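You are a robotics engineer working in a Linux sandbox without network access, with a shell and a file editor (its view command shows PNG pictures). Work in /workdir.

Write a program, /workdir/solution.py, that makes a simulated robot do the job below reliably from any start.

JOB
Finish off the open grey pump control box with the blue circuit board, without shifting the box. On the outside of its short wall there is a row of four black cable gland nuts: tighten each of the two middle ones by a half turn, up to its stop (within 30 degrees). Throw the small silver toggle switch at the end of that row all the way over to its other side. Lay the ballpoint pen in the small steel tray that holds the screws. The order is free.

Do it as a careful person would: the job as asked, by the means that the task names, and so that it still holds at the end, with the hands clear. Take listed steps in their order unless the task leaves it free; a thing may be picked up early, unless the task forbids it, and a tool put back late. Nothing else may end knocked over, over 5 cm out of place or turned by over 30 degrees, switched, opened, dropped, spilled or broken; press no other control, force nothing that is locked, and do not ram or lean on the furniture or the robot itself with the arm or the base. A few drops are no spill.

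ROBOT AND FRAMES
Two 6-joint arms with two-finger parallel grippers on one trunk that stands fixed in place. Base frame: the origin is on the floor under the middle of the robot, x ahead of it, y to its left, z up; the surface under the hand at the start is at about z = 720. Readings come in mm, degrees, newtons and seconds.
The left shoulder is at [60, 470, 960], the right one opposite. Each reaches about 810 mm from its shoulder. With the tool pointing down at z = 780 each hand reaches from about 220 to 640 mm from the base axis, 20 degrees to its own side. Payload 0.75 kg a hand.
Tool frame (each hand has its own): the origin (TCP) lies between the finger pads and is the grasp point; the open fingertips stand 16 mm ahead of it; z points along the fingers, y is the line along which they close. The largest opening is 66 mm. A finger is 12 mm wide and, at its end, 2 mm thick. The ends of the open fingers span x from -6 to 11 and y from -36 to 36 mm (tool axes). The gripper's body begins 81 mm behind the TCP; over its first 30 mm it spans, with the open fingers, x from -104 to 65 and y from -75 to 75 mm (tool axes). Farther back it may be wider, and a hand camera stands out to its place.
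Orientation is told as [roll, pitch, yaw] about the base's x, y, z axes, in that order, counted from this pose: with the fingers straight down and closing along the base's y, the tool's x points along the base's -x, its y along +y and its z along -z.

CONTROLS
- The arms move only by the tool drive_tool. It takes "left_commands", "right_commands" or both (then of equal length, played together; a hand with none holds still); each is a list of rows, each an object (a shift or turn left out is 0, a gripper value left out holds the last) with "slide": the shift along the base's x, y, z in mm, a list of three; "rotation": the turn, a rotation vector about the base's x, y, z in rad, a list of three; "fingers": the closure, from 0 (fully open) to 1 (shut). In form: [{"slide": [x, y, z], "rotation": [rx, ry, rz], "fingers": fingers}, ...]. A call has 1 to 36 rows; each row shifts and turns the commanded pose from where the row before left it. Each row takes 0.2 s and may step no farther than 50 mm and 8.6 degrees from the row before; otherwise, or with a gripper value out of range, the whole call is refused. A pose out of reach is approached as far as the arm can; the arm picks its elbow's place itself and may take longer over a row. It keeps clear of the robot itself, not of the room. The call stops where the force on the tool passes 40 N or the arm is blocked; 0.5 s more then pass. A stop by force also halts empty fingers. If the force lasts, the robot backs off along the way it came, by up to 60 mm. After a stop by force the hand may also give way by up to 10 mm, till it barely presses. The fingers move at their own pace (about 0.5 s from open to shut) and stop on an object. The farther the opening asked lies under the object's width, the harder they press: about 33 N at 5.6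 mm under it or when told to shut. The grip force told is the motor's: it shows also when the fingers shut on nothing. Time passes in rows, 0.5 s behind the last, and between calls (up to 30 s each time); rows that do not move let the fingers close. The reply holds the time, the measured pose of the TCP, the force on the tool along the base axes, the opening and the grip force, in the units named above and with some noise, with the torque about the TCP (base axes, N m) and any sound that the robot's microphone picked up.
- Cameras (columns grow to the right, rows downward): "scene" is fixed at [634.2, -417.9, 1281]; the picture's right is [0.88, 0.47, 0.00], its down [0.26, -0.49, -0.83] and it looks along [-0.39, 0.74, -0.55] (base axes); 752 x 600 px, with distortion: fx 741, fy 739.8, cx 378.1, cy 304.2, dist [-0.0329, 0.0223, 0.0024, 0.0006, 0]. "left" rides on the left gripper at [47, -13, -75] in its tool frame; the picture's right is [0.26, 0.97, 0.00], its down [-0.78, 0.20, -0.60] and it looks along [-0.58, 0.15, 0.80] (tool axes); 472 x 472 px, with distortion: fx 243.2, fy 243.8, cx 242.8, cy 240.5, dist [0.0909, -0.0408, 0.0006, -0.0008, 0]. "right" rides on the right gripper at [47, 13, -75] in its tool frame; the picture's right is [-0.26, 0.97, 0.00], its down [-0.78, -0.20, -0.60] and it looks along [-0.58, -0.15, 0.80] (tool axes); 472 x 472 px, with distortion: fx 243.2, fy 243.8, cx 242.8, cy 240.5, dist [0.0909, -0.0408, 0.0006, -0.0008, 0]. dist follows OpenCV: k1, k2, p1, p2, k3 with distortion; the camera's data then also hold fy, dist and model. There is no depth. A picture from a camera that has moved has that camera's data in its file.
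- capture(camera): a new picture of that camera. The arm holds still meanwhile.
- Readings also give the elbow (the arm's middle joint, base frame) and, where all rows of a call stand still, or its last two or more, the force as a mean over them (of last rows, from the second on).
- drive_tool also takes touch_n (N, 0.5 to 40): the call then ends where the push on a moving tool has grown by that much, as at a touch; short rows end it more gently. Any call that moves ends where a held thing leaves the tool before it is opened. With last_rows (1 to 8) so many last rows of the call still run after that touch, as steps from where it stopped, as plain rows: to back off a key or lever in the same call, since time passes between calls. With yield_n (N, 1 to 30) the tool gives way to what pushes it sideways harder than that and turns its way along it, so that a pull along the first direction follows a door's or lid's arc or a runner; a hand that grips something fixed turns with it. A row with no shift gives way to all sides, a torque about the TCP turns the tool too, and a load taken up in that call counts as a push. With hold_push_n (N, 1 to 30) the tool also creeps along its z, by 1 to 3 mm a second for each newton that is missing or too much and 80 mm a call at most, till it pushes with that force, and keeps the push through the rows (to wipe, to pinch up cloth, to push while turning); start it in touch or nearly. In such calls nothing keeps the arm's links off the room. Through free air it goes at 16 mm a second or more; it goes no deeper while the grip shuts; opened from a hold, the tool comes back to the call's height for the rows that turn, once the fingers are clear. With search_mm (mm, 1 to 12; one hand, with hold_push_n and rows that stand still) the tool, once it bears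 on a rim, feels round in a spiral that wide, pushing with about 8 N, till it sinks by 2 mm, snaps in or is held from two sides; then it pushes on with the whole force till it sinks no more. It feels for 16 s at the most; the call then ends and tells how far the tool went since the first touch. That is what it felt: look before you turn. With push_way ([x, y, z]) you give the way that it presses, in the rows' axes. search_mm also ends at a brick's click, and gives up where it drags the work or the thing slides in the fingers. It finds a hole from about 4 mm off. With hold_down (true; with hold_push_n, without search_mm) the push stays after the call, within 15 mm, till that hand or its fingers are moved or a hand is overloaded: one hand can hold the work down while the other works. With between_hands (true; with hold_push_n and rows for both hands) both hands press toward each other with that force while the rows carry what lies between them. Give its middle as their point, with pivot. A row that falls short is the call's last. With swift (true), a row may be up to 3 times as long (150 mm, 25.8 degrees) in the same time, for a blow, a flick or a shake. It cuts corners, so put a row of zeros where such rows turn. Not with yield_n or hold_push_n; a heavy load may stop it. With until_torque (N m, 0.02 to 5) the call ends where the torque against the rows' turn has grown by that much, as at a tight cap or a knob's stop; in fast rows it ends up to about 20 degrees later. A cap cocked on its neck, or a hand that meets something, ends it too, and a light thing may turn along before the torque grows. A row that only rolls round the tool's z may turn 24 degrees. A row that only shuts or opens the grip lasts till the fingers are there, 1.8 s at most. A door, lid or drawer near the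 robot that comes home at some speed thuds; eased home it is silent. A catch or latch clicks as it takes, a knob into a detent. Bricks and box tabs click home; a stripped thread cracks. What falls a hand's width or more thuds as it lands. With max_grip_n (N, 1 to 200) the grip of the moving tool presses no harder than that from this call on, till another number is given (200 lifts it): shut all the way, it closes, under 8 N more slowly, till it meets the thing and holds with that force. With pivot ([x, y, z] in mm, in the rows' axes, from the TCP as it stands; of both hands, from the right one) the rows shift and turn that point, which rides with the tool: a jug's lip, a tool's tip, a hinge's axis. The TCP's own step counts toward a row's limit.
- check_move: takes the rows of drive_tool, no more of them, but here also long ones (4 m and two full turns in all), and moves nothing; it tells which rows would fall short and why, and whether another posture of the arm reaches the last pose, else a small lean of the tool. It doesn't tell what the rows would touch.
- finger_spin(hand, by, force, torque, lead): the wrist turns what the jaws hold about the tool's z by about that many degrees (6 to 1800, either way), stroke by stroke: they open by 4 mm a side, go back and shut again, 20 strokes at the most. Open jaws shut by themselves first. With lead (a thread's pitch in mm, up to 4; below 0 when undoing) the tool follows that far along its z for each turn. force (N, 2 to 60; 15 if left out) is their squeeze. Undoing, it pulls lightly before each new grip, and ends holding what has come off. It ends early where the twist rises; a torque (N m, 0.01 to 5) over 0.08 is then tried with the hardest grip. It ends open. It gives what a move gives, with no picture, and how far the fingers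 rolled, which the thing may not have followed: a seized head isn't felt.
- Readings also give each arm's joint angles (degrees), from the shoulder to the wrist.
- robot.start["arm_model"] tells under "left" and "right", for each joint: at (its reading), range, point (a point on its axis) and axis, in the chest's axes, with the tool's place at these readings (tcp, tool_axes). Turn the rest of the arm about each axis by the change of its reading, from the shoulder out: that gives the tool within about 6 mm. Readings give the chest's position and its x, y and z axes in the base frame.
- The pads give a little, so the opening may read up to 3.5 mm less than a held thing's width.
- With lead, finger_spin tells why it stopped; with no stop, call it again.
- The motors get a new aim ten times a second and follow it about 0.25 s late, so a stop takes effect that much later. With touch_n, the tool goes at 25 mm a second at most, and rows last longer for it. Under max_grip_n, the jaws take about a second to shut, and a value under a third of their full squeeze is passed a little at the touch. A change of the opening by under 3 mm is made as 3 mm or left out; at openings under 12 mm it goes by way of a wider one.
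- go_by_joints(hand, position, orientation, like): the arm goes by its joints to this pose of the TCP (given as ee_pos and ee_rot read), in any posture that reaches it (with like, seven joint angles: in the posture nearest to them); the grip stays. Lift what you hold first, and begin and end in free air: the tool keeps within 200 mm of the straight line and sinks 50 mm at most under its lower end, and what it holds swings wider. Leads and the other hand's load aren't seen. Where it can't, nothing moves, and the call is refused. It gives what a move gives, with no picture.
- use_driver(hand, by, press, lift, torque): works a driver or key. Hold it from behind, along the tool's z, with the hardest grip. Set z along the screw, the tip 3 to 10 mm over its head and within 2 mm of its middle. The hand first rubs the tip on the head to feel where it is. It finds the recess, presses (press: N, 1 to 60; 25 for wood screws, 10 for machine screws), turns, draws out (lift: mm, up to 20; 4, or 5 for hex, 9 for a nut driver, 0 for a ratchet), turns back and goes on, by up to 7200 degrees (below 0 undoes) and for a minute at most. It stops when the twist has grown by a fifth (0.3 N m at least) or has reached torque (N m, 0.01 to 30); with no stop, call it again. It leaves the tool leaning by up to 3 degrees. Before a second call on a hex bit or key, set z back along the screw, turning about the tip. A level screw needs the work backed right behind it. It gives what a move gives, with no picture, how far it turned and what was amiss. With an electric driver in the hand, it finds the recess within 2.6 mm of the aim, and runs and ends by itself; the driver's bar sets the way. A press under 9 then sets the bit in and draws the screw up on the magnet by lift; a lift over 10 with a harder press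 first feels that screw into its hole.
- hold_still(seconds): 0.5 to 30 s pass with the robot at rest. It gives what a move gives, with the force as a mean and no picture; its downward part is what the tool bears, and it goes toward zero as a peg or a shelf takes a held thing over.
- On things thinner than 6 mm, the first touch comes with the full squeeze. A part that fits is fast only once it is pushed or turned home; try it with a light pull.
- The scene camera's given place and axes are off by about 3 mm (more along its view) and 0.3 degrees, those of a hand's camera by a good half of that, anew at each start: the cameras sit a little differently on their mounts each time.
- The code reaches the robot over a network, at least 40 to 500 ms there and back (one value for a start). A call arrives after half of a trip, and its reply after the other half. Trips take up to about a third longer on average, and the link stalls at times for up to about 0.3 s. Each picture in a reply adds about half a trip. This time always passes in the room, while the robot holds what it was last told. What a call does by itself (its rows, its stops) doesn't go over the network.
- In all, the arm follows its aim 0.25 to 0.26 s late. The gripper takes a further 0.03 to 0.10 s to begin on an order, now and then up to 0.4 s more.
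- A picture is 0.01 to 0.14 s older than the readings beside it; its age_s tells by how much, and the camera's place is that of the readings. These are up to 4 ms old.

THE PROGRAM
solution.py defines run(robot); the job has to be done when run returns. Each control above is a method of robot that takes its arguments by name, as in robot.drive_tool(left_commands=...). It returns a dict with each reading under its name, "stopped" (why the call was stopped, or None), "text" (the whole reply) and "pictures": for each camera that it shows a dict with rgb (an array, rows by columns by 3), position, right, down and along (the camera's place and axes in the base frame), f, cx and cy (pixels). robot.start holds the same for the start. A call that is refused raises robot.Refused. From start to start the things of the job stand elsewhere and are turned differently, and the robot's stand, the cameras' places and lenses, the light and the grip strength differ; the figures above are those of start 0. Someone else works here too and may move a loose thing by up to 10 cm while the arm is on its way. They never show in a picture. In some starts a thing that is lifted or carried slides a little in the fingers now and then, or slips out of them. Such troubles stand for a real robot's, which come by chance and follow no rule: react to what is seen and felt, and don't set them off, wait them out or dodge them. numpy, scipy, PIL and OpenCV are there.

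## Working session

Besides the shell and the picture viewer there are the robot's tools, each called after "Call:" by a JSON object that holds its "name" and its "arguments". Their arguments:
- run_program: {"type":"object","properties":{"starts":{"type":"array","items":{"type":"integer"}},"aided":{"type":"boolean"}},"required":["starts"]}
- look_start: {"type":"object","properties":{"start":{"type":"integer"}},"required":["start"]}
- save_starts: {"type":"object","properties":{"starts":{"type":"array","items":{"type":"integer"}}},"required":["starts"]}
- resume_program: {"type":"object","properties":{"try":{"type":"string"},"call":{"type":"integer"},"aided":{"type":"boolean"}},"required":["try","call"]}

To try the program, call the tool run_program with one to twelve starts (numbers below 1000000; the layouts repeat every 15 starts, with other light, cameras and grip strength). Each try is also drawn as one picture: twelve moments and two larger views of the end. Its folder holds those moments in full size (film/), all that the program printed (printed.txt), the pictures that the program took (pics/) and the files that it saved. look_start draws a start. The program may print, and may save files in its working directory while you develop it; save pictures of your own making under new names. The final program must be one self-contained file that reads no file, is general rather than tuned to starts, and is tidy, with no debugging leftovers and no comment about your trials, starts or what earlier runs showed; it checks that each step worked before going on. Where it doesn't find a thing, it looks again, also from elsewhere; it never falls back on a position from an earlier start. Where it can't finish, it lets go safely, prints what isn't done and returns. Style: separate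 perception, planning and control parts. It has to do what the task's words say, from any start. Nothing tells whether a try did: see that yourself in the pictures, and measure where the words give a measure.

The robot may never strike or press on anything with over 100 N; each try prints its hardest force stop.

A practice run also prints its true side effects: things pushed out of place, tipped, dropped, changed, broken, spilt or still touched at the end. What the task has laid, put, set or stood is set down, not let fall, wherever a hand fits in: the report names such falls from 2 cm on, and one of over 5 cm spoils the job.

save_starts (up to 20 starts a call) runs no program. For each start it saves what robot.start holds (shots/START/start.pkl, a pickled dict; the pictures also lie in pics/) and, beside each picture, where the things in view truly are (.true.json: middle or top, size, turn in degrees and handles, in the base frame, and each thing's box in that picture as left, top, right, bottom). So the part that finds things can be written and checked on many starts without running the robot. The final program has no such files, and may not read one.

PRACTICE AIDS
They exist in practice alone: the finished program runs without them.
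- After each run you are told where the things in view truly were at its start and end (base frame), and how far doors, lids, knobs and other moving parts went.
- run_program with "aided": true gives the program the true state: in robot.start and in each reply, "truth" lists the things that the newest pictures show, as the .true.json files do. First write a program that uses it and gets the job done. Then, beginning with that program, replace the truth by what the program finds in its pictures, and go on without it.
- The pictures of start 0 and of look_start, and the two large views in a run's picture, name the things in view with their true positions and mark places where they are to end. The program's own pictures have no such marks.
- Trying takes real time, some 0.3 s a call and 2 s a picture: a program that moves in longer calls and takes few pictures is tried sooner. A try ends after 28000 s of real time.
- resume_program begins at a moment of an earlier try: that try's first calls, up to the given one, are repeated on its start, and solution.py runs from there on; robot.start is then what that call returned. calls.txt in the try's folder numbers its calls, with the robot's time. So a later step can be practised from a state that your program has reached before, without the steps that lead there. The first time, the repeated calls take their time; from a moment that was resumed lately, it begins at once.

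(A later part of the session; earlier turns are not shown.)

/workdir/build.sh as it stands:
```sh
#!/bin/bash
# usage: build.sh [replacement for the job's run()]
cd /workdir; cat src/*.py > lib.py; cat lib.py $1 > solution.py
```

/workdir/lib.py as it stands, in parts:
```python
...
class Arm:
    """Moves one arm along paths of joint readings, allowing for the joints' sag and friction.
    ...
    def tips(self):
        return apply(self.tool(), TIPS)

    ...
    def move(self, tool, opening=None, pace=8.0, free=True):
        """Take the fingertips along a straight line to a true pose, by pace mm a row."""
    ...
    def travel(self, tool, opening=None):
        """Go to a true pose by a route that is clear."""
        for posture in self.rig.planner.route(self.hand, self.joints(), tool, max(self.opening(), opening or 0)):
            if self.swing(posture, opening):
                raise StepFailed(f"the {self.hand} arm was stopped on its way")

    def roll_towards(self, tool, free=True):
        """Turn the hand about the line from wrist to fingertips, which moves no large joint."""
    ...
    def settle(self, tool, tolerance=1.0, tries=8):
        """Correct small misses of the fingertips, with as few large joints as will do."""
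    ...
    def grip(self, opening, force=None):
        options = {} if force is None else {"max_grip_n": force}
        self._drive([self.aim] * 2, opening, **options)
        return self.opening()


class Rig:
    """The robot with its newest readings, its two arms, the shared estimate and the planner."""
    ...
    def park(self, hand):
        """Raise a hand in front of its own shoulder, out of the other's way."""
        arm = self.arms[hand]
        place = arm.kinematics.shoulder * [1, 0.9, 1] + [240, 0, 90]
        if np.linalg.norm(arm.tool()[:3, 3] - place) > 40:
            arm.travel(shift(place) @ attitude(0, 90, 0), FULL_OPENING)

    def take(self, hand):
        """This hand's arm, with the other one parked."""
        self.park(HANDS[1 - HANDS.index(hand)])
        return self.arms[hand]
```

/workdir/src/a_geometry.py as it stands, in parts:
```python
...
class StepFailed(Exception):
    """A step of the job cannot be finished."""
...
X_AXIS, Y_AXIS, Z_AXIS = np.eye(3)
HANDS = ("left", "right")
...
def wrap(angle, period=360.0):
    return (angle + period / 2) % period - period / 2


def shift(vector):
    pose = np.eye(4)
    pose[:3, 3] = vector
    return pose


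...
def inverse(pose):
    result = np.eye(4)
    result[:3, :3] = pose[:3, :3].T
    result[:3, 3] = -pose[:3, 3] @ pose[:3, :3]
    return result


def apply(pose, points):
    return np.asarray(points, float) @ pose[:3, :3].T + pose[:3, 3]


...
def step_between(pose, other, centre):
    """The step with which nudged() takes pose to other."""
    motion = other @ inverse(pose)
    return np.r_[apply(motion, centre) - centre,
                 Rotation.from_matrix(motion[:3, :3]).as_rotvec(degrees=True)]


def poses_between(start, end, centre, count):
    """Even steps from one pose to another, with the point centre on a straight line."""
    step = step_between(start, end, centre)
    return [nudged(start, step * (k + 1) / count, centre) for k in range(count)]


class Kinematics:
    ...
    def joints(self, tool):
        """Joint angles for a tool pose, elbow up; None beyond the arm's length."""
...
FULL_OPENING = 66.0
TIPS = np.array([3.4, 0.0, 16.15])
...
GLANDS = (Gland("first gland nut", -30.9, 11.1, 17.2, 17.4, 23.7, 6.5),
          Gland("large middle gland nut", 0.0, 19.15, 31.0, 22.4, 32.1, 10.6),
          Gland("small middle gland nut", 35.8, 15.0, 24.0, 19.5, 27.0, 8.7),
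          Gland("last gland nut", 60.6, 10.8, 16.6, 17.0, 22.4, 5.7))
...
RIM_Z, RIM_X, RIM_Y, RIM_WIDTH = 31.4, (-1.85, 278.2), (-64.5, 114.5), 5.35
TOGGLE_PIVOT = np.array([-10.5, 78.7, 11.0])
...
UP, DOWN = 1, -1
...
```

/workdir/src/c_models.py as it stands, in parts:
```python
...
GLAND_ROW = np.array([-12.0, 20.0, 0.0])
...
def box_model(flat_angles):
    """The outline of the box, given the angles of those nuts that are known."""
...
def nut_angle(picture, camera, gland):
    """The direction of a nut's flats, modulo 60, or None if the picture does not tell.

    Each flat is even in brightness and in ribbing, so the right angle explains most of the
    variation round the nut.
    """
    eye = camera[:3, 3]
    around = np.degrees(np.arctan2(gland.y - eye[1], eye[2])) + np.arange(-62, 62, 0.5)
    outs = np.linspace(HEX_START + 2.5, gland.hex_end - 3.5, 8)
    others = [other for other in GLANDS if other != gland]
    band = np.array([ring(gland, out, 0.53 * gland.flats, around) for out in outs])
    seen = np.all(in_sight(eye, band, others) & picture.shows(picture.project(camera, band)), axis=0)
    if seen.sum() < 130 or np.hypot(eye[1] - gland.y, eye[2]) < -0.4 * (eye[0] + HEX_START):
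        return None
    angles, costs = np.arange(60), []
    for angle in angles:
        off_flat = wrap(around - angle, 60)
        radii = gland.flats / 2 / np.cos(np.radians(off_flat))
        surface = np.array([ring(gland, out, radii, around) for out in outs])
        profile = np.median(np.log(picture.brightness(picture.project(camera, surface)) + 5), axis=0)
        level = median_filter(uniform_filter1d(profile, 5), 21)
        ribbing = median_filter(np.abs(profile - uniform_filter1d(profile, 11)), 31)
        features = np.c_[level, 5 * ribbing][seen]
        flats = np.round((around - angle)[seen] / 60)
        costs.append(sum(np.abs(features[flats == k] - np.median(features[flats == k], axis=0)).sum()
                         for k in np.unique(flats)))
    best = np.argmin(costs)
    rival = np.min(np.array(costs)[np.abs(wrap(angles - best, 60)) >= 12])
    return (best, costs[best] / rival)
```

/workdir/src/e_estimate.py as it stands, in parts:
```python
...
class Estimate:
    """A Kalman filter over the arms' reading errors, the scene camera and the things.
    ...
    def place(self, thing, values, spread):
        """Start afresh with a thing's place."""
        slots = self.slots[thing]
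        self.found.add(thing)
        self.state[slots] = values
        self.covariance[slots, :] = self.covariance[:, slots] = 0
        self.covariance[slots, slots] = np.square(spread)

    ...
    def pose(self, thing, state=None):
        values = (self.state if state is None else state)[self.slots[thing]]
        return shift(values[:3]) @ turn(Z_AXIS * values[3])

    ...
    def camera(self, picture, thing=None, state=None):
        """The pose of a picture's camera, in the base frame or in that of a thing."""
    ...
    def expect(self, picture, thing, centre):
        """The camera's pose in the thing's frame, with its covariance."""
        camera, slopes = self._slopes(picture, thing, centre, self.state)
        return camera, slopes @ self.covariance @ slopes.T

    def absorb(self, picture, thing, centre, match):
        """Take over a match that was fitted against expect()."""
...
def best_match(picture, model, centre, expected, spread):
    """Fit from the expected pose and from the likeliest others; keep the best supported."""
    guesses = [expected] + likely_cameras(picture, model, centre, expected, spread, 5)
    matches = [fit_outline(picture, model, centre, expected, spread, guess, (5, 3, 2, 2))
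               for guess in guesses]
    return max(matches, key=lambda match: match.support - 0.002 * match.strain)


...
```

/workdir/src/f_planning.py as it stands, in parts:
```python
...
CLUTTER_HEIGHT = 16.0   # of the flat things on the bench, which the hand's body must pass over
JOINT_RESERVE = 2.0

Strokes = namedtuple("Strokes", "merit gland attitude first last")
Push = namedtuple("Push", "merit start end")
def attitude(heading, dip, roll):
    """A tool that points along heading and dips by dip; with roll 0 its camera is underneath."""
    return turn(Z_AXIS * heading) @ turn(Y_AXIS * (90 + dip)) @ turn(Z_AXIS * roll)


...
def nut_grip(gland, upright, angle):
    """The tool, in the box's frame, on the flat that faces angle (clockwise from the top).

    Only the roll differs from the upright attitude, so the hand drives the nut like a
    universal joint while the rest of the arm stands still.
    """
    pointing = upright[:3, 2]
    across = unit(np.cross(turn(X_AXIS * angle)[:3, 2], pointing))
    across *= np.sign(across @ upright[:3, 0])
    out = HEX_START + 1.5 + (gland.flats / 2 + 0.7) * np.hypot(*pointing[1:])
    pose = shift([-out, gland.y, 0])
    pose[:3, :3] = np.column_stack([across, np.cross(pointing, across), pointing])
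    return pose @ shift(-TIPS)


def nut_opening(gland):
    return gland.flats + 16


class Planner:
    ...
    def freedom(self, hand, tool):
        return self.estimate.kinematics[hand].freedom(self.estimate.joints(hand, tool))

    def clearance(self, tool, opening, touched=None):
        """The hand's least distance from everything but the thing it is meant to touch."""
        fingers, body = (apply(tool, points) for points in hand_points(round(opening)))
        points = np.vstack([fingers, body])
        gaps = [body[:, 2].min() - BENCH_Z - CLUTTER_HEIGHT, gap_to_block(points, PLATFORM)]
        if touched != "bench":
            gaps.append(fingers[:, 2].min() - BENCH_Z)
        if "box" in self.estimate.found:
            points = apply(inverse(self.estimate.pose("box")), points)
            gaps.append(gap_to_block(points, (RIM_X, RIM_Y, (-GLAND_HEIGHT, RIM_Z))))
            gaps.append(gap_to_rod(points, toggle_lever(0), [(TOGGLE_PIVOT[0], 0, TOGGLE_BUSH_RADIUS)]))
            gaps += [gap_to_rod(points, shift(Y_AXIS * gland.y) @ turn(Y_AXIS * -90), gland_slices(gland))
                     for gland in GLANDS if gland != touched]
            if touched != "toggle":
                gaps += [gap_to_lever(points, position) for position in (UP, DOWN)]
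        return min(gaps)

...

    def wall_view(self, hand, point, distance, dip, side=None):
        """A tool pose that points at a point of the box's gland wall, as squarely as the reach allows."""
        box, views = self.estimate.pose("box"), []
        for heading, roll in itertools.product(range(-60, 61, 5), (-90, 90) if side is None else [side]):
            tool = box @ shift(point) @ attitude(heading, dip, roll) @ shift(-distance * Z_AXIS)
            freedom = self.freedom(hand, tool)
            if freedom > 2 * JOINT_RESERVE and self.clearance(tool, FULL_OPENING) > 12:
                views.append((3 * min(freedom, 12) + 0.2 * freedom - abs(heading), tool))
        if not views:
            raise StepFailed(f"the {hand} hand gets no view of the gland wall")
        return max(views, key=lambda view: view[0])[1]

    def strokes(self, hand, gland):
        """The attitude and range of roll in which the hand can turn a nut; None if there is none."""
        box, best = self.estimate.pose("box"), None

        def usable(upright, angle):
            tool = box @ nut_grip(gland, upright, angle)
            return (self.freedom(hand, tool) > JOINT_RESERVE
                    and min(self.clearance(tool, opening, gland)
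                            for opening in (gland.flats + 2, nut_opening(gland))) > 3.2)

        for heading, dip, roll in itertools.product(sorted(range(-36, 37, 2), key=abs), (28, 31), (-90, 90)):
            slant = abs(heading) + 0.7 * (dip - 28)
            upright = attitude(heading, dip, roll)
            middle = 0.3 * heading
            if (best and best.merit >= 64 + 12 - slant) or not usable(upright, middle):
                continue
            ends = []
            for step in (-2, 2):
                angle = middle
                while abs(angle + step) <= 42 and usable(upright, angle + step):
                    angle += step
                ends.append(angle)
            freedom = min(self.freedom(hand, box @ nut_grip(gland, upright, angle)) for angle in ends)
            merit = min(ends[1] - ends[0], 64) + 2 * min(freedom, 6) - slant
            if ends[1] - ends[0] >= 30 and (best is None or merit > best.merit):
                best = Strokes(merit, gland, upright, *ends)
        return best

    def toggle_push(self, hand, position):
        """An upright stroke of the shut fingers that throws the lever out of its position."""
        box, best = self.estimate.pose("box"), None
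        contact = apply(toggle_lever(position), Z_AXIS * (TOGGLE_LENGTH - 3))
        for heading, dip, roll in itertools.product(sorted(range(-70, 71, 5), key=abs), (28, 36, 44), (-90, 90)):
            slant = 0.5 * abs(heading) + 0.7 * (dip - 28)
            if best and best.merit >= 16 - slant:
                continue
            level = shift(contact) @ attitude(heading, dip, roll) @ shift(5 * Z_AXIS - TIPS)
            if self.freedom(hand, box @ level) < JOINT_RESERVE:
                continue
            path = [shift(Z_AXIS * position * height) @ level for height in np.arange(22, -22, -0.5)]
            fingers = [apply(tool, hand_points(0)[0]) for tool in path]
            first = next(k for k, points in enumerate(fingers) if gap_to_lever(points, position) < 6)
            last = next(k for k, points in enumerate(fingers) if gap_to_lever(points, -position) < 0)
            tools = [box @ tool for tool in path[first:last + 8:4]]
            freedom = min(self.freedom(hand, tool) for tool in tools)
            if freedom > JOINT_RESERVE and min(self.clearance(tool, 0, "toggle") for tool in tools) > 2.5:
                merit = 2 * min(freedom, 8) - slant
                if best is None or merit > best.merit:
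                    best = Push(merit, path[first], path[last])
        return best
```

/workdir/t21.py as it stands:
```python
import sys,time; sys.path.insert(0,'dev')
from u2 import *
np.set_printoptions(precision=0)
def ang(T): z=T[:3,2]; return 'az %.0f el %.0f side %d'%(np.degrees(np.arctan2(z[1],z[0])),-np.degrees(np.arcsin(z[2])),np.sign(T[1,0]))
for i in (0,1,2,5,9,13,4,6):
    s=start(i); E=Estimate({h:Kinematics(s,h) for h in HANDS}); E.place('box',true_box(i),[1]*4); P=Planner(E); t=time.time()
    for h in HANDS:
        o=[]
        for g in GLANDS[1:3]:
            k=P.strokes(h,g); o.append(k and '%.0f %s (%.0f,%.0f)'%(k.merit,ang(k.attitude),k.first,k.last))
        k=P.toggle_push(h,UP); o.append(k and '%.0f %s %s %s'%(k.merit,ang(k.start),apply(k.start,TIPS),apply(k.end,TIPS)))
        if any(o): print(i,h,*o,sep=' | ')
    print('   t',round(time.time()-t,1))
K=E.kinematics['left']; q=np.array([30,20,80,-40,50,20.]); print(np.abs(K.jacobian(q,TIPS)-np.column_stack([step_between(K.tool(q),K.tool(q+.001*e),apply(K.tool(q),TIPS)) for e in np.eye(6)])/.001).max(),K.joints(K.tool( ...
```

```bash
cd /workdir && python - <<'EOF'
s=open('src/f_planning.py').read()
s=s.replace("JOINT_RESERVE = 2.0\n","JOINT_RESERVE = 2.0\nSIDE_ROLL = {\"left\": 90, \"right\": -90}   # fingers one above the other, camera on the arm's own side\n")
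s=s.replace('HEX_START + 1.5 +','HEX_START + 2.8 +').replace('return gland.flats + 16','return 1.3 * gland.flats + 9')
s=s.replace('(RIM_X, RIM_Y, (-GLAND','((0, RIM_X[1]), RIM_Y, (-GLAND')
s=s.replace('distance, dip, side=None):','distance, dip):').replace('''        for heading, roll in itertools.product(range(-60, 61, 5), (-90, 90) if side is None else [side]):
            tool = box @ shift(point) @ attitude(heading, dip, roll) @''','''        for heading in range(-60, 61, 5):
            tool = box @ shift(point) @ attitude(heading, dip, SIDE_ROLL[hand]) @''')
s=s.replace('for heading, dip, roll in itertools.product(sorted(range(-36, 37, 2), key=abs), (28, 31), (-90, 90)):','for heading, dip in itertools.product(sorted(range(-36, 37, 2), key=abs), (28, 31)):').replace('upright = attitude(heading, dip, roll)','upright = attitude(heading, dip, SIDE_ROLL[hand])')
s=s.replace('for heading, dip, roll in itertools.product(sorted(range(-70, 71, 5), key=abs), (28, 36, 44), (-90, 90)):','for heading, dip in itertools.product(sorted(range(-70, 71, 5), key=abs), (28, 36, 44)):').replace('attitude(heading, dip, roll) @ shift(5','attitude(heading, dip, SIDE_ROLL[hand]) @ shift(5')
open('src/f_planning.py','w').write(s)
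EOF
./build.sh; python t21.py | grep -v '^   t'
```

```text
0 | left | 76 az 0 el 28 side 1 (-42,38) | 76 az 0 el 28 side 1 (-32,36) | 16 az 0 el 28 side 1 [-23.  79.  30.] [-23.  79.  10.]
1 | left | 76 az 0 el 28 side 1 (-42,38) | 76 az 0 el 28 side 1 (-32,36) | 16 az 0 el 28 side 1 [-23.  79.  30.] [-23.  79.  10.]
1 | right | 57 az 18 el 28 side -1 (-41,41) | 22 az 26 el 28 side -1 (-10,34) | -19 az 50 el 28 side -1 [-25.  82.  30.] [-25.  82.  11.]
2 | left | 76 az 0 el 28 side 1 (-42,38) | 76 az 0 el 28 side 1 (-32,36) | 16 az 0 el 28 side 1 [-23.  79.  30.] [-23.  79.  10.]
2 | right | 39 az 32 el 28 side -1 (-40,42) | None | None
5 | left | 73 az 0 el 28 side 1 (-42,38) | 76 az 0 el 28 side 1 (-32,36) | 16 az 0 el 28 side 1 [-23.  79.  30.] [-23.  79.  10.]
5 | right | 45 az 26 el 28 side -1 (-40,42) | None | None
9 | left | 76 az 0 el 28 side 1 (-42,38) | 76 az 0 el 28 side 1 (-32,36) | 16 az 0 el 28 side 1 [-23.  79.  30.] [-23.  79.  10.]
9 | right | 76 az 0 el 28 side -1 (-38,42) | 68 az 6 el 28 side -1 (-32,38) | 4 az 25 el 28 side -1 [-24.  81.  30.] [-24.  81.  10.]
13 | left | 46 az -22 el 28 side 1 (-41,39) | 60 az -10 el 28 side 1 (-39,37) | 14 az -5 el 28 side 1 [-23.  78.  30.] [-23.  78.  10.]
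13 | right | 76 az 0 el 28 side -1 (-38,42) | 74 az 2 el 28 side -1 (-33,37) | 6 az 15 el 28 side -1 [-23.  80.  30.] [-23.  80.  10.]
4 | left | 74 az 0 el 28 side 1 (-42,38) | 76 az 0 el 28 side 1 (-32,36) | 16 az 0 el 28 side 1 [-23.  79.  30.] [-23.  79.  10.]
6 | right | 60 az 16 el 28 side -1 (-41,41) | 38 az 20 el 31 side -1 (-18,36) | -6 az 40 el 28 side -1 [-24.  82.  30.] [-24.  82.  10.]
8.276721164346412e-05 [ 30.  20.  80. -40.  50.  20.]
```

```bash
cd /workdir && sed -i 's/    return (best, costs\[best\] \/ rival)/    return best if costs[best] < 0.8 * rival else None/' src/c_models.py && cat > src/j_job.py <<'EOF'


# ======================================================================================
# The job: nuts and toggle
# ======================================================================================

HALF_TURN = 180.0
NUT_SQUEEZE = 6.0   # newtons: enough to turn a nut, too little to drag the box


def look_at_box(rig, arm):
    """Correct the estimate from a hand's picture; the picture and its camera in the box's frame."""
    picture = rig.capture(arm.hand)
    match = best_match(picture, box_model({}), GLAND_ROW, *rig.estimate.expect(picture, "box", GLAND_ROW))
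    if match.support < 0.3:
        raise StepFailed("the gland row is not seen where it should be")
    rig.estimate.absorb(picture, "box", GLAND_ROW, match)
    return picture, match.camera


def view_wall(rig, arm, point, distance, dip=55):
    arm.travel(rig.planner.wall_view(arm.hand, point, distance, dip), FULL_OPENING)
    return look_at_box(rig, arm)


def best_hand(plan):
    """The hand for which plan(hand) gives the best result."""
    merits = {hand: result.merit for hand in HANDS if (result := plan(hand))}
    if not merits:
        raise StepFailed("neither hand reaches it")
    return max(merits, key=merits.get)


class NutTurner:
    """Tightens one gland nut stroke by stroke, keeping count by the direction of its flats."""

    def __init__(self, rig, gland):
        self.rig, self.gland = rig, gland
        self.arm = rig.take(best_hand(lambda hand: rig.planner.strokes(hand, gland)))
        self.middle = np.array([-gland.hex_end, gland.y, 0.0])
        self.plan = self.flat = self.stop = None

    def tighten(self):
        self.flat = self._inspect((140, 85, 55))
        self.stop = self.flat + HALF_TURN
        for _ in range(3):
            self.plan = self.rig.planner.strokes(self.arm.hand, self.gland)
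            if self.plan is None:
                raise StepFailed("the hand does not reach it")
            self._work()
            self.flat += wrap(self._inspect((55, 85)) - self.flat, 60)
            if self.stop - self.flat < 12:
                return
        raise StepFailed(f"it is still about {self.stop - self.flat:.0f} degrees from its stop")

    def _inspect(self, distances):
        """The direction of the flats on which several views from above agree best."""
        angles = []
        for distance, dip in [(d, 55) for d in distances] + [(60, 70), (60, 42)]:
            if dip != 55 and angles:
                break
            angle = nut_angle(*view_wall(self.rig, self.arm, self.middle, distance, dip), self.gland)
            if angle is not None:
                angles.append(angle)
        if not angles:
            raise StepFailed("its flats cannot be made out")
        return min(angles[::-1], key=lambda angle: np.abs(wrap(np.array(angles) - angle, 60)).sum())

    def _grip_pose(self, angle, offset=(0, 0, 0)):
        return self.rig.estimate.pose("box") @ shift(offset) @ nut_grip(self.gland, self.plan.attitude, angle)

    def _next_stroke(self):
        """The flat to take, and the angles at which the fingers take it and leave it."""
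        first, last = self.plan.first, self.plan.last
        earliest = min(first - 10, last - 75)
        flat = earliest + (self.flat - earliest) % 60
        start = max(flat, first)
        return flat, start, min(last, start + max(self.stop - self.flat, 0) + 8)

    def _work(self):
        """Go in, make the strokes that take the nut to its stop, and come out again."""
        arm, opening, standoff = self.arm, nut_opening(self.gland), -26 * self.plan.attitude[:3, 2] * [1, 1, 0.4]
        start = end = self._next_stroke()[1]
        arm.travel(self._grip_pose(start, standoff), opening)
        look_at_box(self.rig, arm)
        arm.settle(self._grip_pose(start, standoff), 1.5)
        arm.move(self._grip_pose(start), pace=4)
        for _ in range(7):
            flat, start, end = self._next_stroke()
            arm.roll_towards(self._grip_pose(start))
            look_at_box(self.rig, arm)
            if arm.settle(self._grip_pose(start)) and -2.5 < arm.grip(0, NUT_SQUEEZE) - self.gland.flats < 7:
                arm.roll_towards(self._grip_pose(end), free=False)
                self.flat += end - flat
            arm.grip(opening)
            look_at_box(self.rig, arm)
            if self.flat > self.stop + 2:
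                self.flat = self.stop
                break
            arm.settle(self._grip_pose(end), 1.8)
        arm.move(self._grip_pose(end, standoff), pace=4)


def throw_toggle(rig):
    arm = rig.take(best_hand(lambda hand: rig.planner.toggle_push(hand, UP)))
    view_wall(rig, arm, TOGGLE_PIVOT - 30 * Y_AXIS, 140)
    view_wall(rig, arm, TOGGLE_PIVOT - 10 * Y_AXIS, 70, 35)
    position = UP
    push = rig.planner.toggle_push(arm.hand, position)

    def placed(tool, offset=(0, 0, 0)):
        return rig.estimate.pose("box") @ shift(offset) @ tool

    standoff = -25 * push.start[:3, 2] * [1, 1, 0.4]
    arm.grip(0, NUT_SQUEEZE)
    arm.travel(placed(push.start, standoff))
    look_at_box(rig, arm)
    arm.move(placed(push.start), pace=4)
    look_at_box(rig, arm)
    arm.settle(placed(push.start), 1.2)
    for tool in poses_between(push.start, shift(-position * 1.5 * Z_AXIS) @ push.end, TOGGLE_PIVOT, 8):
        arm.move(placed(tool), pace=2, free=False)
    look_at_box(rig, arm)
    arm.move(placed(push.start), pace=4)
    look_at_box(rig, arm)
    arm.move(placed(push.start, standoff), pace=4)
    look_at_box(rig, arm)
    view_wall(rig, arm, TOGGLE_PIVOT - 10 * Y_AXIS, 70, 35)
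    view_wall(rig, arm, TOGGLE_PIVOT - 30 * Y_AXIS, 140)
EOF
python - <<'EOF'
s=open('/workdir/src/f_planning.py').read()
s=s.replace('''                best = Strokes(merit, gland, upright, *ends)
''','''                half = min(33, (ends[1] - ends[0]) / 2)
                middle = np.clip(heading / 2, ends[0] + half, ends[1] - half)
                best = Strokes(merit, gland, upright, middle - half, middle + half)
''')
open('/workdir/src/f_planning.py','w').write(s)
EOF
cat > dev/hook.py <<'EOF'


# ---- development log ----
import pickle,sys,time
np.set_printoptions(suppress=True,precision=1,linewidth=220)
_OUT=open('out.txt','w'); _LOG=[]; _T={}; _T0={}
def pr(*a): print(' '.join(' '.join(str(x) for x in a).split()),file=_OUT,flush=True)
def _truth(r):
    for t in r.get('truth',[]): _T[t['name']]=t; _T0.setdefault(t['name'],t)
def _ts():
    if not _T: return ''
    g=lambda n:_T.get(n,{}).get('now')
    d=[np.array(_T[n]['pivot'])-_T0[n]['pivot'] for n in ('solar gland nut',) if n in _T]
    pen=_T.get('ballpoint pen'); moved=pen and pen['centre']!=_T0['ballpoint pen']['centre']
    return '| %s %s %s %s'%(g('pump gland nut'),g('solar gland nut'),g('mode switch'),d[0].astype(int) if d else '')+(' pen %s %s'%(np.array(pen['centre']).astype(int),pen['yaw']) if moved else '')
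def _caller():
    f=sys._getframe(2); n=[]
    while f and len(n)<2:
        if f.f_code.co_name not in ('follow','swing','_d','_c'): n.append(f.f_code.co_name)
        f=f.f_back
    return '<'.join(n)
_drive0,_follow0,_cap0,_abs0,_na0=Arm._drive,Arm.follow,Rig.capture,Estimate.absorb,nut_angle
def follow(self,path,*a,**k): self.goal=path[-1]; return _follow0(self,path,*a,**k)
def _d(self,*a,**k):
    r=_drive0(self,*a,**k); R=self.rig.readings; _truth(R); E=self.rig.estimate
    B=inverse(E.pose('box')); g=E.tool(self.hand,getattr(self,'goal',self.joints()))
    snd=[l for l in R['text'].split('\n') if 'sound' in l or 'hear' in l or 'short' in l]
    pr(self.hand[0],_caller(),apply(B,self.tips()),'miss',step_between(B@g,B@self.tool(),apply(B@g,TIPS))[:3],'w',self.opening(),_ts(),r or '',*snd); return r
def _c(self,name):
    class R:
        def capture(s,camera): r=rb.capture(camera=camera); _truth(r); return r
    rb=self.robot; self.robot=R()
    try: p=_cap0(self,name)
    finally: self.robot=rb
    d=dict(p.__dict__); d['rgb']=p.rgb.astype(np.uint8); del d['grey']; p.number=len(_LOG); E=self.estimate
    _LOG.append(dict(p=d,tag=_caller(),truth=dict(_T),state=E.state.copy(),cov=E.covariance.copy(),found=set(E.found),mounts=dict(E.mounts),fits={})); return p
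def _a(self,p,thing,centre,m):
    pr('  look',p.number,p.name,thing,step_between(self.camera(p,thing),m.camera,centre),'sup',round(m.support,2),'strain',round(m.strain,1)); _LOG[p.number]['fits'][thing]=m.camera
    _abs0(self,p,thing,centre,m)
def nut_angle(p,cam,g):
    a=_na0(p,cam,g); pr('  angle',g.y,a); return a
Arm._drive,Arm.follow,Rig.capture,Estimate.absorb=_d,follow,_c,_a
_run0=run
def run(robot):
    _truth(robot.start); t=time.process_time()
    try: _run0(robot)
    finally: pr('cpu',round(time.process_time()-t)); pickle.dump((_LOG,{k:v for k,v in robot.start.items() if k!='pictures'}),open('log.pkl','wb'))
EOF
cat > dev/x4.py <<'EOF'

def run(robot):
    T={t['name']:t for t in robot.start['truth']}
    t=T['pump gland nut']; yaw=np.degrees(np.arctan2(t['axis'][1],t['axis'][0]))
    rig=Rig(robot); E=rig.estimate; E.place('box',np.r_[t['pivot'],yaw],[5,5,.5,1.5])
    for h in HANDS: rig.capture(h)
    for g in GLANDS[1:3]: NutTurner(rig,g).tighten()
    throw_toggle(rig)
    for h in HANDS: rig.park(h)
    rig.capture('scene')
    for n in ('screw tray','ballpoint pen'):
        c=np.array(T[n]['centre']); A=rig.take('left' if c[1]>0 else 'right')
        for z in (170,70):
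            for r in (0,180):
                tl=shift(c+[0,0,z])@attitude(T[n]['yaw'] if 'pen' in n else 0,90,r)
                if rig.planner.freedom(A.hand,tl)>5 and rig.planner.clearance(tl,66)>25: A.travel(tl); rig.capture(A.hand); break
EOF
./build.sh "dev/x4.py dev/hook.py"
```

```text
(no output)
```

Call:
{"name": "run_program", "arguments": {"starts": [6,5], "aided": true}}

```text
start 6: the program ran to its end; ended at 300 s after 141 calls; force stops 0; side effects: none; picture: runs/009_start6/film.png
truly, at the start (base frame, mm): ballpoint pen middle [223.0, -68.0, 724.0], turned 53.0 degrees; screw tray middle [345.0, 100.0, 728.0], turned -178.0 degrees; pump gland nut middle [530.0, -166.0, 767.0], turned to 0.0 degrees (shut 0.0, open 180.0); solar gland nut middle [561.0, -148.0, 767.0], turned to 0.0 degrees (shut 0.0, open 180.0); mode switch middle [595.0, -121.0, 784.0], turned to -25.0 degrees (shut -25.0, open 25.0); knurled cover screw middle [342.0, 90.0, 728.0], turned -130.0 degrees; knurled cover screw middle [343.0, 67.0, 728.0], turned -130.0 degrees; knurled cover screw middle [341.0, 113.0, 728.0], turned -130.0 degrees; knurled cover screw middle [340.0, 136.0, 728.0], turned -130.0 degrees; sensor gland nut middle [506.0, -186.0, 767.0], turned to 0.0 degrees (shut 0.0, open 180.0); minus array plug middle [440.0, -199.0, 729.0], turned 127.0 degrees; TANK terminal screw middle [542.0, -247.0, 766.0], turned to 0.0 degrees (shut 0.0, open 360.0); speed knob middle [552.0, -285.0, 773.0], turned to 0.0 degrees (shut 0.0, open 270.0); COM2 terminal screw middle [550.0, -242.0, 766.0], turned to 0.0 degrees (shut 0.0, open 360.0); plus array plug middle [246.0, -346.0, 729.0], turned -45.0 degrees; COM1 terminal screw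 middle [558.0, -236.0, 766.0], turned to 0.0 degrees (shut 0.0, open 360.0)
truly, at the end (base frame, mm): ballpoint pen middle [223.0, -68.0, 724.0], turned 53.0 degrees; screw tray middle [345.0, 100.0, 728.0], turned -178.0 degrees; pump gland nut middle [530.0, -166.0, 767.0], turned to 180.0 degrees (shut 0.0, open 180.0); solar gland nut middle [561.0, -148.0, 767.0], turned to 180.0 degrees (shut 0.0, open 180.0); mode switch middle [594.0, -119.0, 778.0], turned to 0.5 degrees (shut -25.0, open 25.0); knurled cover screw middle [343.0, 67.0, 728.0], turned -130.0 degrees; knurled cover screw middle [342.0, 90.0, 728.0], turned -130.0 degrees; knurled cover screw middle [341.0, 113.0, 728.0], turned -130.0 degrees; knurled cover screw middle [340.0, 136.0, 728.0], turned -130.0 degrees; minus array plug middle [440.0, -199.0, 729.0], turned 127.0 degrees; plus array plug middle [246.0, -346.0, 729.0], turned -45.0 degrees; sensor gland nut middle [506.0, -186.0, 767.0], turned to 0.0 degrees (shut 0.0, open 180.0); TANK terminal screw middle [542.0, -247.0, 766.0], turned to 0.0 degrees (shut 0.0, open 360.0); battery gland nut middle [583.0, -136.0, 767.0], turned to 0.0 degrees (shut 0.0, open 180.0); COM2 terminal screw middle [550.0, -242.0, 766.0], turned to 0.0 degrees (shut 0.0, open 360.0); COM1 terminal screw middle [558.0, -236.0, 766.0], turned to 0.0 degrees (shut 0.0, open 360.0)
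truly, parts that move: pump gland nut turns from 0 (shut) to 180 (open) degrees: 0 at the start, 0 to 180 on the way, 180 at the end; solar gland nut turns from 0 (shut) to 180 (open) degrees: 0 at the start, 0 to 180 on the way, 180 at the end; mode switch turns from -25 (shut) to 25 (open) degrees: -25 at the start, -25 to 1.4 on the way, 0.5 at the end; sensor gland nut turns from 0 (shut) to 180 (open) degrees: 0 at the start, 0 to 0 on the way, 0 at the end; TANK terminal screw turns from 0 (shut) to 360 (open) degrees: 0 at the start, 0 to 0 on the way, 0 at the end; speed knob turns from 0 (shut) to 270 (open) degrees: 0 at the start, 0 to 0 on the way, 0 at the end; COM2 terminal screw turns from 0 (shut) to 360 (open) degrees: 0 at the start, 0 to 0 on the way, 0 at the end; COM1 terminal screw turns from 0 (shut) to 360 (open) degrees: 0 at the start, 0 to 0 on the way, 0 at the end

start 5: the program ran to its end; ended at 309 s after 127 calls; force stops 0; side effects: none; picture: runs/009_start5/film.png
truly, at the start (base frame, mm): ballpoint pen middle [378.0, -176.0, 724.0], turned 139.0 degrees; screw tray middle [382.0, -39.0, 728.0], turned -20.0 degrees; pump gland nut middle [592.0, 8.0, 767.0], turned to 0.0 degrees (shut 0.0, open 180.0); solar gland nut middle [602.0, 42.0, 767.0], turned to 0.0 degrees (shut 0.0, open 180.0); mode switch middle [606.0, 85.0, 784.0], turned to -25.0 degrees (shut -25.0, open 25.0); knurled cover screw middle [373.0, -74.0, 728.0], turned 28.0 degrees; knurled cover screw middle [381.0, -52.0, 728.0], turned 28.0 degrees; knurled cover screw middle [389.0, -31.0, 728.0], turned 28.0 degrees; knurled cover screw middle [397.0, -9.0, 728.0], turned 28.0 degrees; black array lead middle [517.0, 282.0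, 723.0]; minus array plug middle [551.0, -80.0, 729.0], turned 171.0 degrees; battery gland nut middle [609.0, 66.0, 767.0], turned to 0.0 degrees (shut 0.0, open 180.0); sensor gland nut middle [589.0, -24.0, 767.0], turned to 0.0 degrees (shut 0.0, open 180.0); W fork lug middle [548.0, 355.0, 724.0], turned -33.0 degrees; plus array plug middle [519.0, -321.0, 729.0], turned 0.0 degrees; V fork lug middle [580.0, 355.0, 724.0], turned -27.0 degrees
truly, at the end (base frame, mm): ballpoint pen middle [378.0, -176.0, 724.0], turned 139.0 degrees; screw tray middle [382.0, -39.0, 728.0], turned -20.0 degrees; pump gland nut middle [595.0, 11.0, 767.0], turned to 180.0 degrees (shut 0.0, open 180.0); solar gland nut middle [605.0, 45.0, 767.0], turned to 180.0 degrees (shut 0.0, open 180.0); mode switch middle [609.0, 88.0, 776.0], turned to 8.3 degrees (shut -25.0, open 25.0); knurled cover screw middle [373.0, -74.0, 728.0], turned 28.0 degrees; knurled cover screw middle [381.0, -52.0, 728.0], turned 28.0 degrees; knurled cover screw middle [389.0, -31.0, 728.0], turned 28.0 degrees; knurled cover screw middle [397.0, -9.0, 728.0], turned 28.0 degrees; plus array plug middle [519.0, -321.0, 729.0], turned 0.0 degrees; minus array plug middle [551.0, -80.0, 729.0], turned 171.0 degrees; sensor gland nut middle [592.0, -20.0, 767.0], turned to 0.0 degrees (shut 0.0, open 180.0); COM1 terminal screw middle [665.0, -20.0, 766.0], turned to 0.0 degrees (shut 0.0, open 360.0); WELL terminal screw middle [667.0, -11.0, 766.0], turned to 0.0 degrees (shut 0.0, open 360.0); speed knob middle [695.0, -60.0, 773.0], turned to 0.0 degrees (shut 0.0, open 270.0); P+ fork lug middle [575.0, -455.0, 724.0], turned 114.0 degrees
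truly, parts that move: pump gland nut turns from 0 (shut) to 180 (open) degrees: 0 at the start, 0 to 180 on the way, 180 at the end; solar gland nut turns from 0 (shut) to 180 (open) degrees: 0 at the start, 0 to 180 on the way, 180 at the end; mode switch turns from -25 (shut) to 25 (open) degrees: -25 at the start, -25 to 8.3 on the way, 8.3 at the end; battery gland nut turns from 0 (shut) to 180 (open) degrees: 0 at the start, 0 to 0 on the way, 0 at the end; sensor gland nut turns from 0 (shut) to 180 (open) degrees: 0 at the start, 0 to 0 on the way, 0 at the end; speed knob turns from 0 (shut) to 270 (open) degrees: 0 at the start, 0 to 0 on the way, 0 at the end; timer knob turns from 0 (shut) to 270 (open) degrees: 0 at the start, 0 to 0 on the way, 0 at the end; W terminal screw turns from 0 (shut) to 360 (open) degrees: 0 at the start, 0 to 0 on the way, 0 at the end
```

```bash
cd /workdir && grep -v 'settle<' runs/009_start6/out.txt | sed 's/roll_towards/roll/; s/right box//' | cut -c1-130 | head -150
```

```text
l travel<park [-643.5 120.9 269.7] miss [-1.5 -0.8 2.6] w 65.9 | 0.0 0.0 -25.0 [0 0 0]
r travel<view_wall [-92. -9. 102.5] miss [0.9 0.6 1.1] w 65.9 | 0.0 0.0 -25.0 [0 0 0]
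look 2  [-5.3 -7. -8.1 2.5 3.6 -5.7] sup 0.76 strain 5.1
angle 0.0 20
r travel<view_wall [-63.1 -6.8 55.1] miss [-1.7 0.1 -1.3] w 65.9 | 0.0 0.0 -25.0 [0 0 0]
look 3  [ 0.3 -0.3 -0.9 0.1 0.1 0. ] sup 0.76 strain 0.8
angle 0.0 19
r travel<view_wall [-42.8 -6.8 32.9] miss [ 1.5 -1.4 1. ] w 65.9 | 0.0 0.0 -25.0 [0 0 0]
look 4  [ 0.3 0.5 0.1 0.1 -0. 0.1] sup 0.72 strain 0.4
angle 0.0 19
r travel<_work [-40.6 -7.1 5.2] miss [1.2 0. 0.3] w 48.9 | 0.0 0.0 -25.0 [0 0 0]
look 5  [-0.2 0. -0.6 -0. 0.2 0.1] sup 0.76 strain 0.2
r move<_work [-19.9 1.2 0.5] miss [0.1 1.2 0.5] w 48.9 | 0.0 0.0 -25.0 [0 0 0]
r roll<_work [-19.9 1.3 0.8] miss [-0. 0.1 0.2] w 48.9 | 0.0 0.0 -25.0 [0 0 0]
look 6  [ 0.2 -0.4 0.1 -0. 0. -0.1] sup 0.7 strain 0.3
r grip<_work [-20.2 0.1 1.3] miss [-0. 0.1 1.2] w 33.5 | -0.0 0.0 -25.0 [0 0 0]
r roll<_work [-21.4 -0.4 1.6] miss [-1.2 -0.5 0.3] w 32.4 | 20.9 0.0 -25.0 [0 0 0]
r grip<_work [-21.1 -0. 1.9] miss [-0.9 -0.2 0.6] w 49.4 | 20.9 0.0 -25.0 [0 0 0]
look 7  [-0.4 -0.2 0.3 0.1 -0.1 -0.2] sup 0.7 strain 0.9
r roll<_work [-20.4 1.4 1.5] miss [-0.4 0.9 0.9] w 49.4 | 20.9 0.0 -25.0 [0 0 0]
look 8  [ 0.2 0.6 -0.4 -0.1 0.1 0.3] sup 0.68 strain 0.6
r grip<_work [-20. -0.1 0.1] miss [ 0.1 -0.1 0. ] w 32.7 | 20.9 0.0 -25.0 [0 0 0]
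r roll<_work [-22.3 0. 1.8] miss [-2.2 -0.3 1.7] w 31.9 | 81.4 0.0 -25.0 [0 0 0]
r grip<_work [-21.4 0.2 1.1] miss [-1.4 -0.1 1. ] w 48.9 | 81.5 0.0 -25.0 [0 0 0]
look 9  [-0.2 -0.5 0.4 0.2 -0.1 -0.3] sup 0.71 strain 0.8
r roll<_work [-22. 0. 1.8] miss [-0.3 0.6 0.4] w 48.9 | 81.5 0.0 -25.0 [0 0 0]
look 10  [ 0.4 0.4 -0.4 -0.1 0.1 0.3] sup 0.67 strain 0.6
r grip<_work [-20.6 0.1 1. ] miss [-0.5 0.1 0.9] w 30.8 | 81.3 0.0 -25.0 [0 0 0]
r roll<_work [-22.5 1.4 3.2] miss [-1.8 1. 2.1] w 31.6 | 141.1 0.0 -25.0 [0 0 0]
r grip<_work [-21.5 -0.2 1.3] miss [-0.9 -0.6 0.2] w 49.4 | 141.2 0.0 -25.0 [0 0 0]
look 11  [-0.5 -0.5 0.5 0.1 -0.1 -0.2] sup 0.7 strain 0.8
r roll<_work [-20.3 -0.4 -0.3] miss [ 0.2 -0.2 -0.8] w 49.4 | 141.2 0.0 -25.0 [0 0 0]
look 12  [ 0.5 0.4 -0.2 -0.1 0. 0.3] sup 0.68 strain 0.6
r grip<_work [-19.3 -0.6 0.6] miss [ 0.6 -0.7 0.3] w 32.9 | 141.1 0.0 -25.0 [0 0 0]
r roll<_work [-21.6 -0.7 2.2] miss [-2.2 -0.4 1.6] w 32.9 | 180.0 0.0 -25.0 [0 0 0]
r grip<_work [-20.6 -0.9 1.6] miss [-1.2 -0.6 1. ] w 48.9 | 180.0 0.0 -25.0 [0 0 0]
look 13  [-0.5 -0.7 -0.1 -0. 0. -0.2] sup 0.74 strain 0.4
r move<_work [-41.5 -6.3 5.9] miss [0.4 0.8 1. ] w 48.9 | 180.0 0.0 -25.0 [0 0 0]
r travel<view_wall [-43.6 -5.9 30.1] miss [ 0.7 -0.6 -1.7] w 65.9 | 180.0 0.0 -25.0 [0 0 0]
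look 14  [ 1.1 0.5 0.1 0.1 -0.2 0.1] sup 0.75 strain 0.3
angle 0.0 19
r travel<view_wall [-61.4 -6.3 54.9] miss [ 0. 0.6 -1.5] w 65.9 | 180.0 0.0 -25.0 [0 0 0]
look 15  [-0.2 -0. 0.1 -0. 0.1 0. ] sup 0.76 strain 0.1
angle 0.0 18
r travel<view_wall [-88.2 14.9 101.2] miss [-1. 0.8 -0.2] w 65.9 | 180.0 0.0 -25.0 [0 0 0]
look 16  [-0.5 -0.6 0.2 -0.1 -0. -0.1] sup 0.77 strain 0.6
angle 35.8 17
r travel<view_wall [-56.7 23.9 54.8] miss [ 0.1 1.6 -1.6] w 65.9 | 180.0 0.0 -25.0 [0 0 0]
look 17  [ 0.3 -0.2 0.3 -0.1 0. -0.1] sup 0.74 strain 0.5
angle 35.8 13
r travel<view_wall [-39.8 24.9 30.3] miss [-0.5 -0.1 -1.5] w 65.9 | 180.0 0.0 -25.0 [0 0 0]
look 18  [ 0.1 0.1 -0.1 0. 0. 0. ] sup 0.7 strain 0.1
angle 35.8 12
r travel<_work [-40.2 29.4 58.2] miss [-0.7 2. 2.8] w 38.9 | 180.0 0.0 -25.0 [0 0 0]
r travel<_work [-39.8 28. 7.1] miss [-0.2 0.6 1.8] w 38.9 | 180.0 0.0 -25.0 [0 0 0]
look 19  [-0. 0.4 -0.9 -0.1 -0. 0.2] sup 0.63 strain 0.6
r move<_work [-20.3 36.6 1.9] miss [-1.4 0.8 1.9] w 38.9 | 180.0 0.0 -25.0 [0 0 0]
r roll<_work [-20.2 36.1 2.2] miss [ 0.1 -0.5 0.3] w 38.9 | 180.0 0.0 -25.0 [0 0 0]
look 20  [ 0.1 0.2 0.1 0.2 -0.1 0. ] sup 0.62 strain 0.8
r grip<_work [-18.1 36.5 1.5] miss [0.7 0.7 1.5] w 26.5 | 180.0 0.2 -25.0 [0 0 0]
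r roll<_work [-19.9 35.6 2.3] miss [-1.8 -1.1 0.8] w 24.0 | 180.0 27.1 -25.0 [0 0 0]
r grip<_work [-18.7 35.1 1.3] miss [-0.5 -1.5 -0.2] w 40.0 | 180.0 27.1 -25.0 [0 0 0]
look 21  [-0.1 -0.1 0.1 0. -0. -0. ] sup 0.64 strain 0.0
r roll<_work [-18.7 34.6 0.1] miss [-0.1 -0.2 -1.3] w 40.0 | 180.0 27.1 -25.0 [0 0 0]
look 22  [-0.2 -0.6 -0.1 0.1 0. 0. ] sup 0.65 strain 0.6
r grip<_work [-18.1 36.4 0.8] miss [0.3 0.5 1.1] w 25.4 | 180.0 27.1 -25.0 [0 0 0]
r roll<_work [-20.1 36.4 3.1] miss [-1.9 -0.3 2.3] w 24.3 | 180.0 87.1 -25.0 [0 0 0]
r grip<_work [-20.6 37.4 2.5] miss [-2.4 0.7 1.7] w 40.2 | 180.0 87.2 -25.0 [0 0 0]
look 23  [-0.2 -0. 0.3 -0.2 -0. -0.2] sup 0.66 strain 1.1
r roll<_work [-20.7 35.6 0.2] miss [-0.5 0. -0. ] w 40.2 | 180.0 87.2 -25.0 [0 0 0]
look 24  [ 0.5 0.3 -0.4 0.2 0.1 0.1] sup 0.69 strain 0.6
r grip<_work [-18.4 36.5 0.7] miss [0.7 0.8 0.6] w 25.1 | 180.0 87.2 -25.0 [0 0 0]
r roll<_work [-20.2 36.9 4. ] miss [-1.8 0.1 3.3] w 23.0 | 180.0 142.3 -25.0 [0 0 0]
r grip<_work [-20.2 35.7 1.7] miss [-1.8 -1.1 1. ] w 40.0 | 180.0 142.3 -25.0 [0 0 0]
look 25  [-0.3 -0.3 0.5 -0.2 -0. -0.2] sup 0.64 strain 0.8
r roll<_work [-19.1 36.7 -0.1] miss [-0.2 0.8 0.2] w 40.0 | 180.0 142.3 -25.0 [0 0 0]
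look 26  [ 0.4 0.2 -0.6 -0. 0.2 0. ] sup 0.72 strain 0.4
r grip<_work [-17.5 36.8 0.8] miss [0.8 0.8 1.1] w 25.7 | 180.0 142.3 -25.0 [0 0 0]
r roll<_work [-20.4 38.4 6.2] miss [-2.8 1.3 5.4] w 22.4 | 180.0 180.0 -25.0 [0 0 0]
r grip<_work [-19.1 37.5 4.5] miss [-1.5 0.4 3.7] w 40.2 | 180.0 180.0 -25.0 [0 0 0]
look 27  [-0.1 0.2 0.3 0.1 -0. 0. ] sup 0.6 strain 0.1
r move<_work [-40.5 30.4 10.2] miss [-0.9 3. 4.9] w 40.2 | 180.0 180.0 -25.0 [0 0 0]
r travel<view_wall [-39.5 26.5 31.4] miss [-0.2 1.5 -0.4] w 65.9 | 180.0 180.0 -25.0 [0 0 0]
look 28  [ 0.2 -0.2 0.2 0. -0. 0.1] sup 0.7 strain 0.2
angle 35.8 7
r travel<view_wall [-56.2 21.3 56.4] miss [ 0.6 -1. 0. ] w 65.9 | 180.0 180.0 -25.0 [0 0 0]
look 29  [-0.2 -0.4 0.1 -0.1 -0.1 -0.1] sup 0.74 strain 0.2
angle 35.8 7
r travel<view_wall [-76.2 19.8 110.2] miss [-0.1 -1.4 -2.2] w 65.9 | 180.0 180.0 -25.0 [0 0 0]
look 30  [-0.2 0.6 0.8 0. -0.1 0. ] sup 0.75 strain 0.9
r travel<view_wall [-46.8 44.1 44. ] miss [0.2 0.4 2.2] w 65.9 | 180.0 180.0 -25.0 [0 0 0]
look 31  [-0.1 -0.6 -0.8 -0. 0.1 0.1] sup 0.76 strain 0.5
r grip<throw_toggle [-47.3 43.7 43.8] miss [-0.2 0.7 2.7] w 0.3 | 180.0 180.0 -25.0 [0 0 0]
r travel<throw_toggle [-39.5 64.5 31.1] miss [ 0.7 -1.7 -3.8] w 0.3 | 180.0 180.0 -25.0 [0 0 0]
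look 32  [ 0.3 0.1 -0.3 -0.1 0.1 0.2] sup 0.46 strain 0.5
r move<throw_toggle [-24.7 82.6 33.4] miss [-0.1 0.8 3.2] w 0.3 | 180.0 180.0 -25.0 [0 0 0]
look 33  [ 0.2 0.5 0. 0.1 -0. 0. ] sup 0.34 strain 0.5
r move<throw_toggle [-23.6 81.6 28.7] miss [ 1. -0.2 1.2] w 0.3 | 180.0 180.0 -25.0 [0 0 0]
r move<throw_toggle [-25.1 83.5 27.6] miss [-0.5 1.7 2.7] w 0.3 | 180.0 180.0 -25.0 [0 0 0]
r move<throw_toggle [-24.3 81.4 25. ] miss [ 0.3 -0.4 2.7] w 0.3 | 180.0 180.0 -25.0 [0 0 0]
r move<throw_toggle [-24.8 82.7 24.3] miss [-0.2 0.9 4.6] w 0.0 | 180.0 180.0 -24.5 [0 0 0]
r move<throw_toggle [-25.5 84.2 23.5] miss [-0.9 2.4 6.4] w 0.0 | 180.0 180.0 -23.0 [0 0 0]
r move<throw_toggle [-25.2 81.6 16.3] miss [-0.6 -0.2 1.8] w 0.0 | 180.0 180.0 1.4 [0 0 0] heard: click
r move<throw_toggle [-24.6 83.3 16.2] miss [-0. 1.5 4.4] w 0.0 | 180.0 180.0 0.7 [0 0 0]
r move<throw_toggle [-24.6 84.3 16.2] miss [0. 2.4 7.1] w 0.0 | 180.0 180.0 0.5 [0 0 0]
look 34  [-0. 0.1 -0. -0. 0. 0. ] sup 0.41 strain 0.1
r move<throw_toggle [-24.1 80.7 28.7] miss [ 0.5 -1.1 -1.5] w 0.3 | 180.0 180.0 0.5 [0 0 0]
look 35  [ 0.3 -0.3 0.3 -0.1 -0.1 0. ] sup 0.4 strain 0.5
r move<throw_toggle [-40.2 64.4 32.5] miss [-0. -1.8 -2.4] w 0.3 | 180.0 180.0 0.5 [0 0 0]
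look 36  [-0.4 0. 0.1 0. 0. 0. ] sup 0.47 strain 0.3
r travel<view_wall [-46.2 43.8 43.5] miss [0.8 0.1 1.6] w 65.9 | 180.0 180.0 0.5 [0 0 0]
look 37  [-0.1 -0.6 -0.3 0.1 0. -0.2] sup 0.74 strain 0.3
r travel<view_wall [-76.8 20.6 109.5] miss [-0.7 -0.6 -2.9] w 65.9 | 180.0 180.0 0.5 [0 0 0]
look 38  [-0.8 -0.2 0.7 -0.2 -0. 0. ] sup 0.76 strain 0.9
r travel<park [ 68.5 -341.1 268.6] miss [-1.3 -1.7 1.6] w 65.9 | 180.0 180.0 0.5 [0 0 0]
l travel<run [-344.1 -15.2 114.3] miss [ 0.3 1.5 -0.6] w 65.9 | 180.0 180.0 0.5 [0 0 0]
l travel<run [-343.5 -16.1 14.2] miss [ 0.9 0.5 -0.7] w 65.9 | 180.0 180.0 0.5 [0 0 0]
l travel<park [-639.6 120. 269. ] miss [ 0.4 -1. 2. ] w 65.9 | 180.0 180.0 0.5 [0 0 0]
r travel<run [-265.4 -209. 111. ] miss [1.4 1.7 0.2] w 65.9 | 180.0 180.0 0.5 [0 0 0]
cpu 13
```

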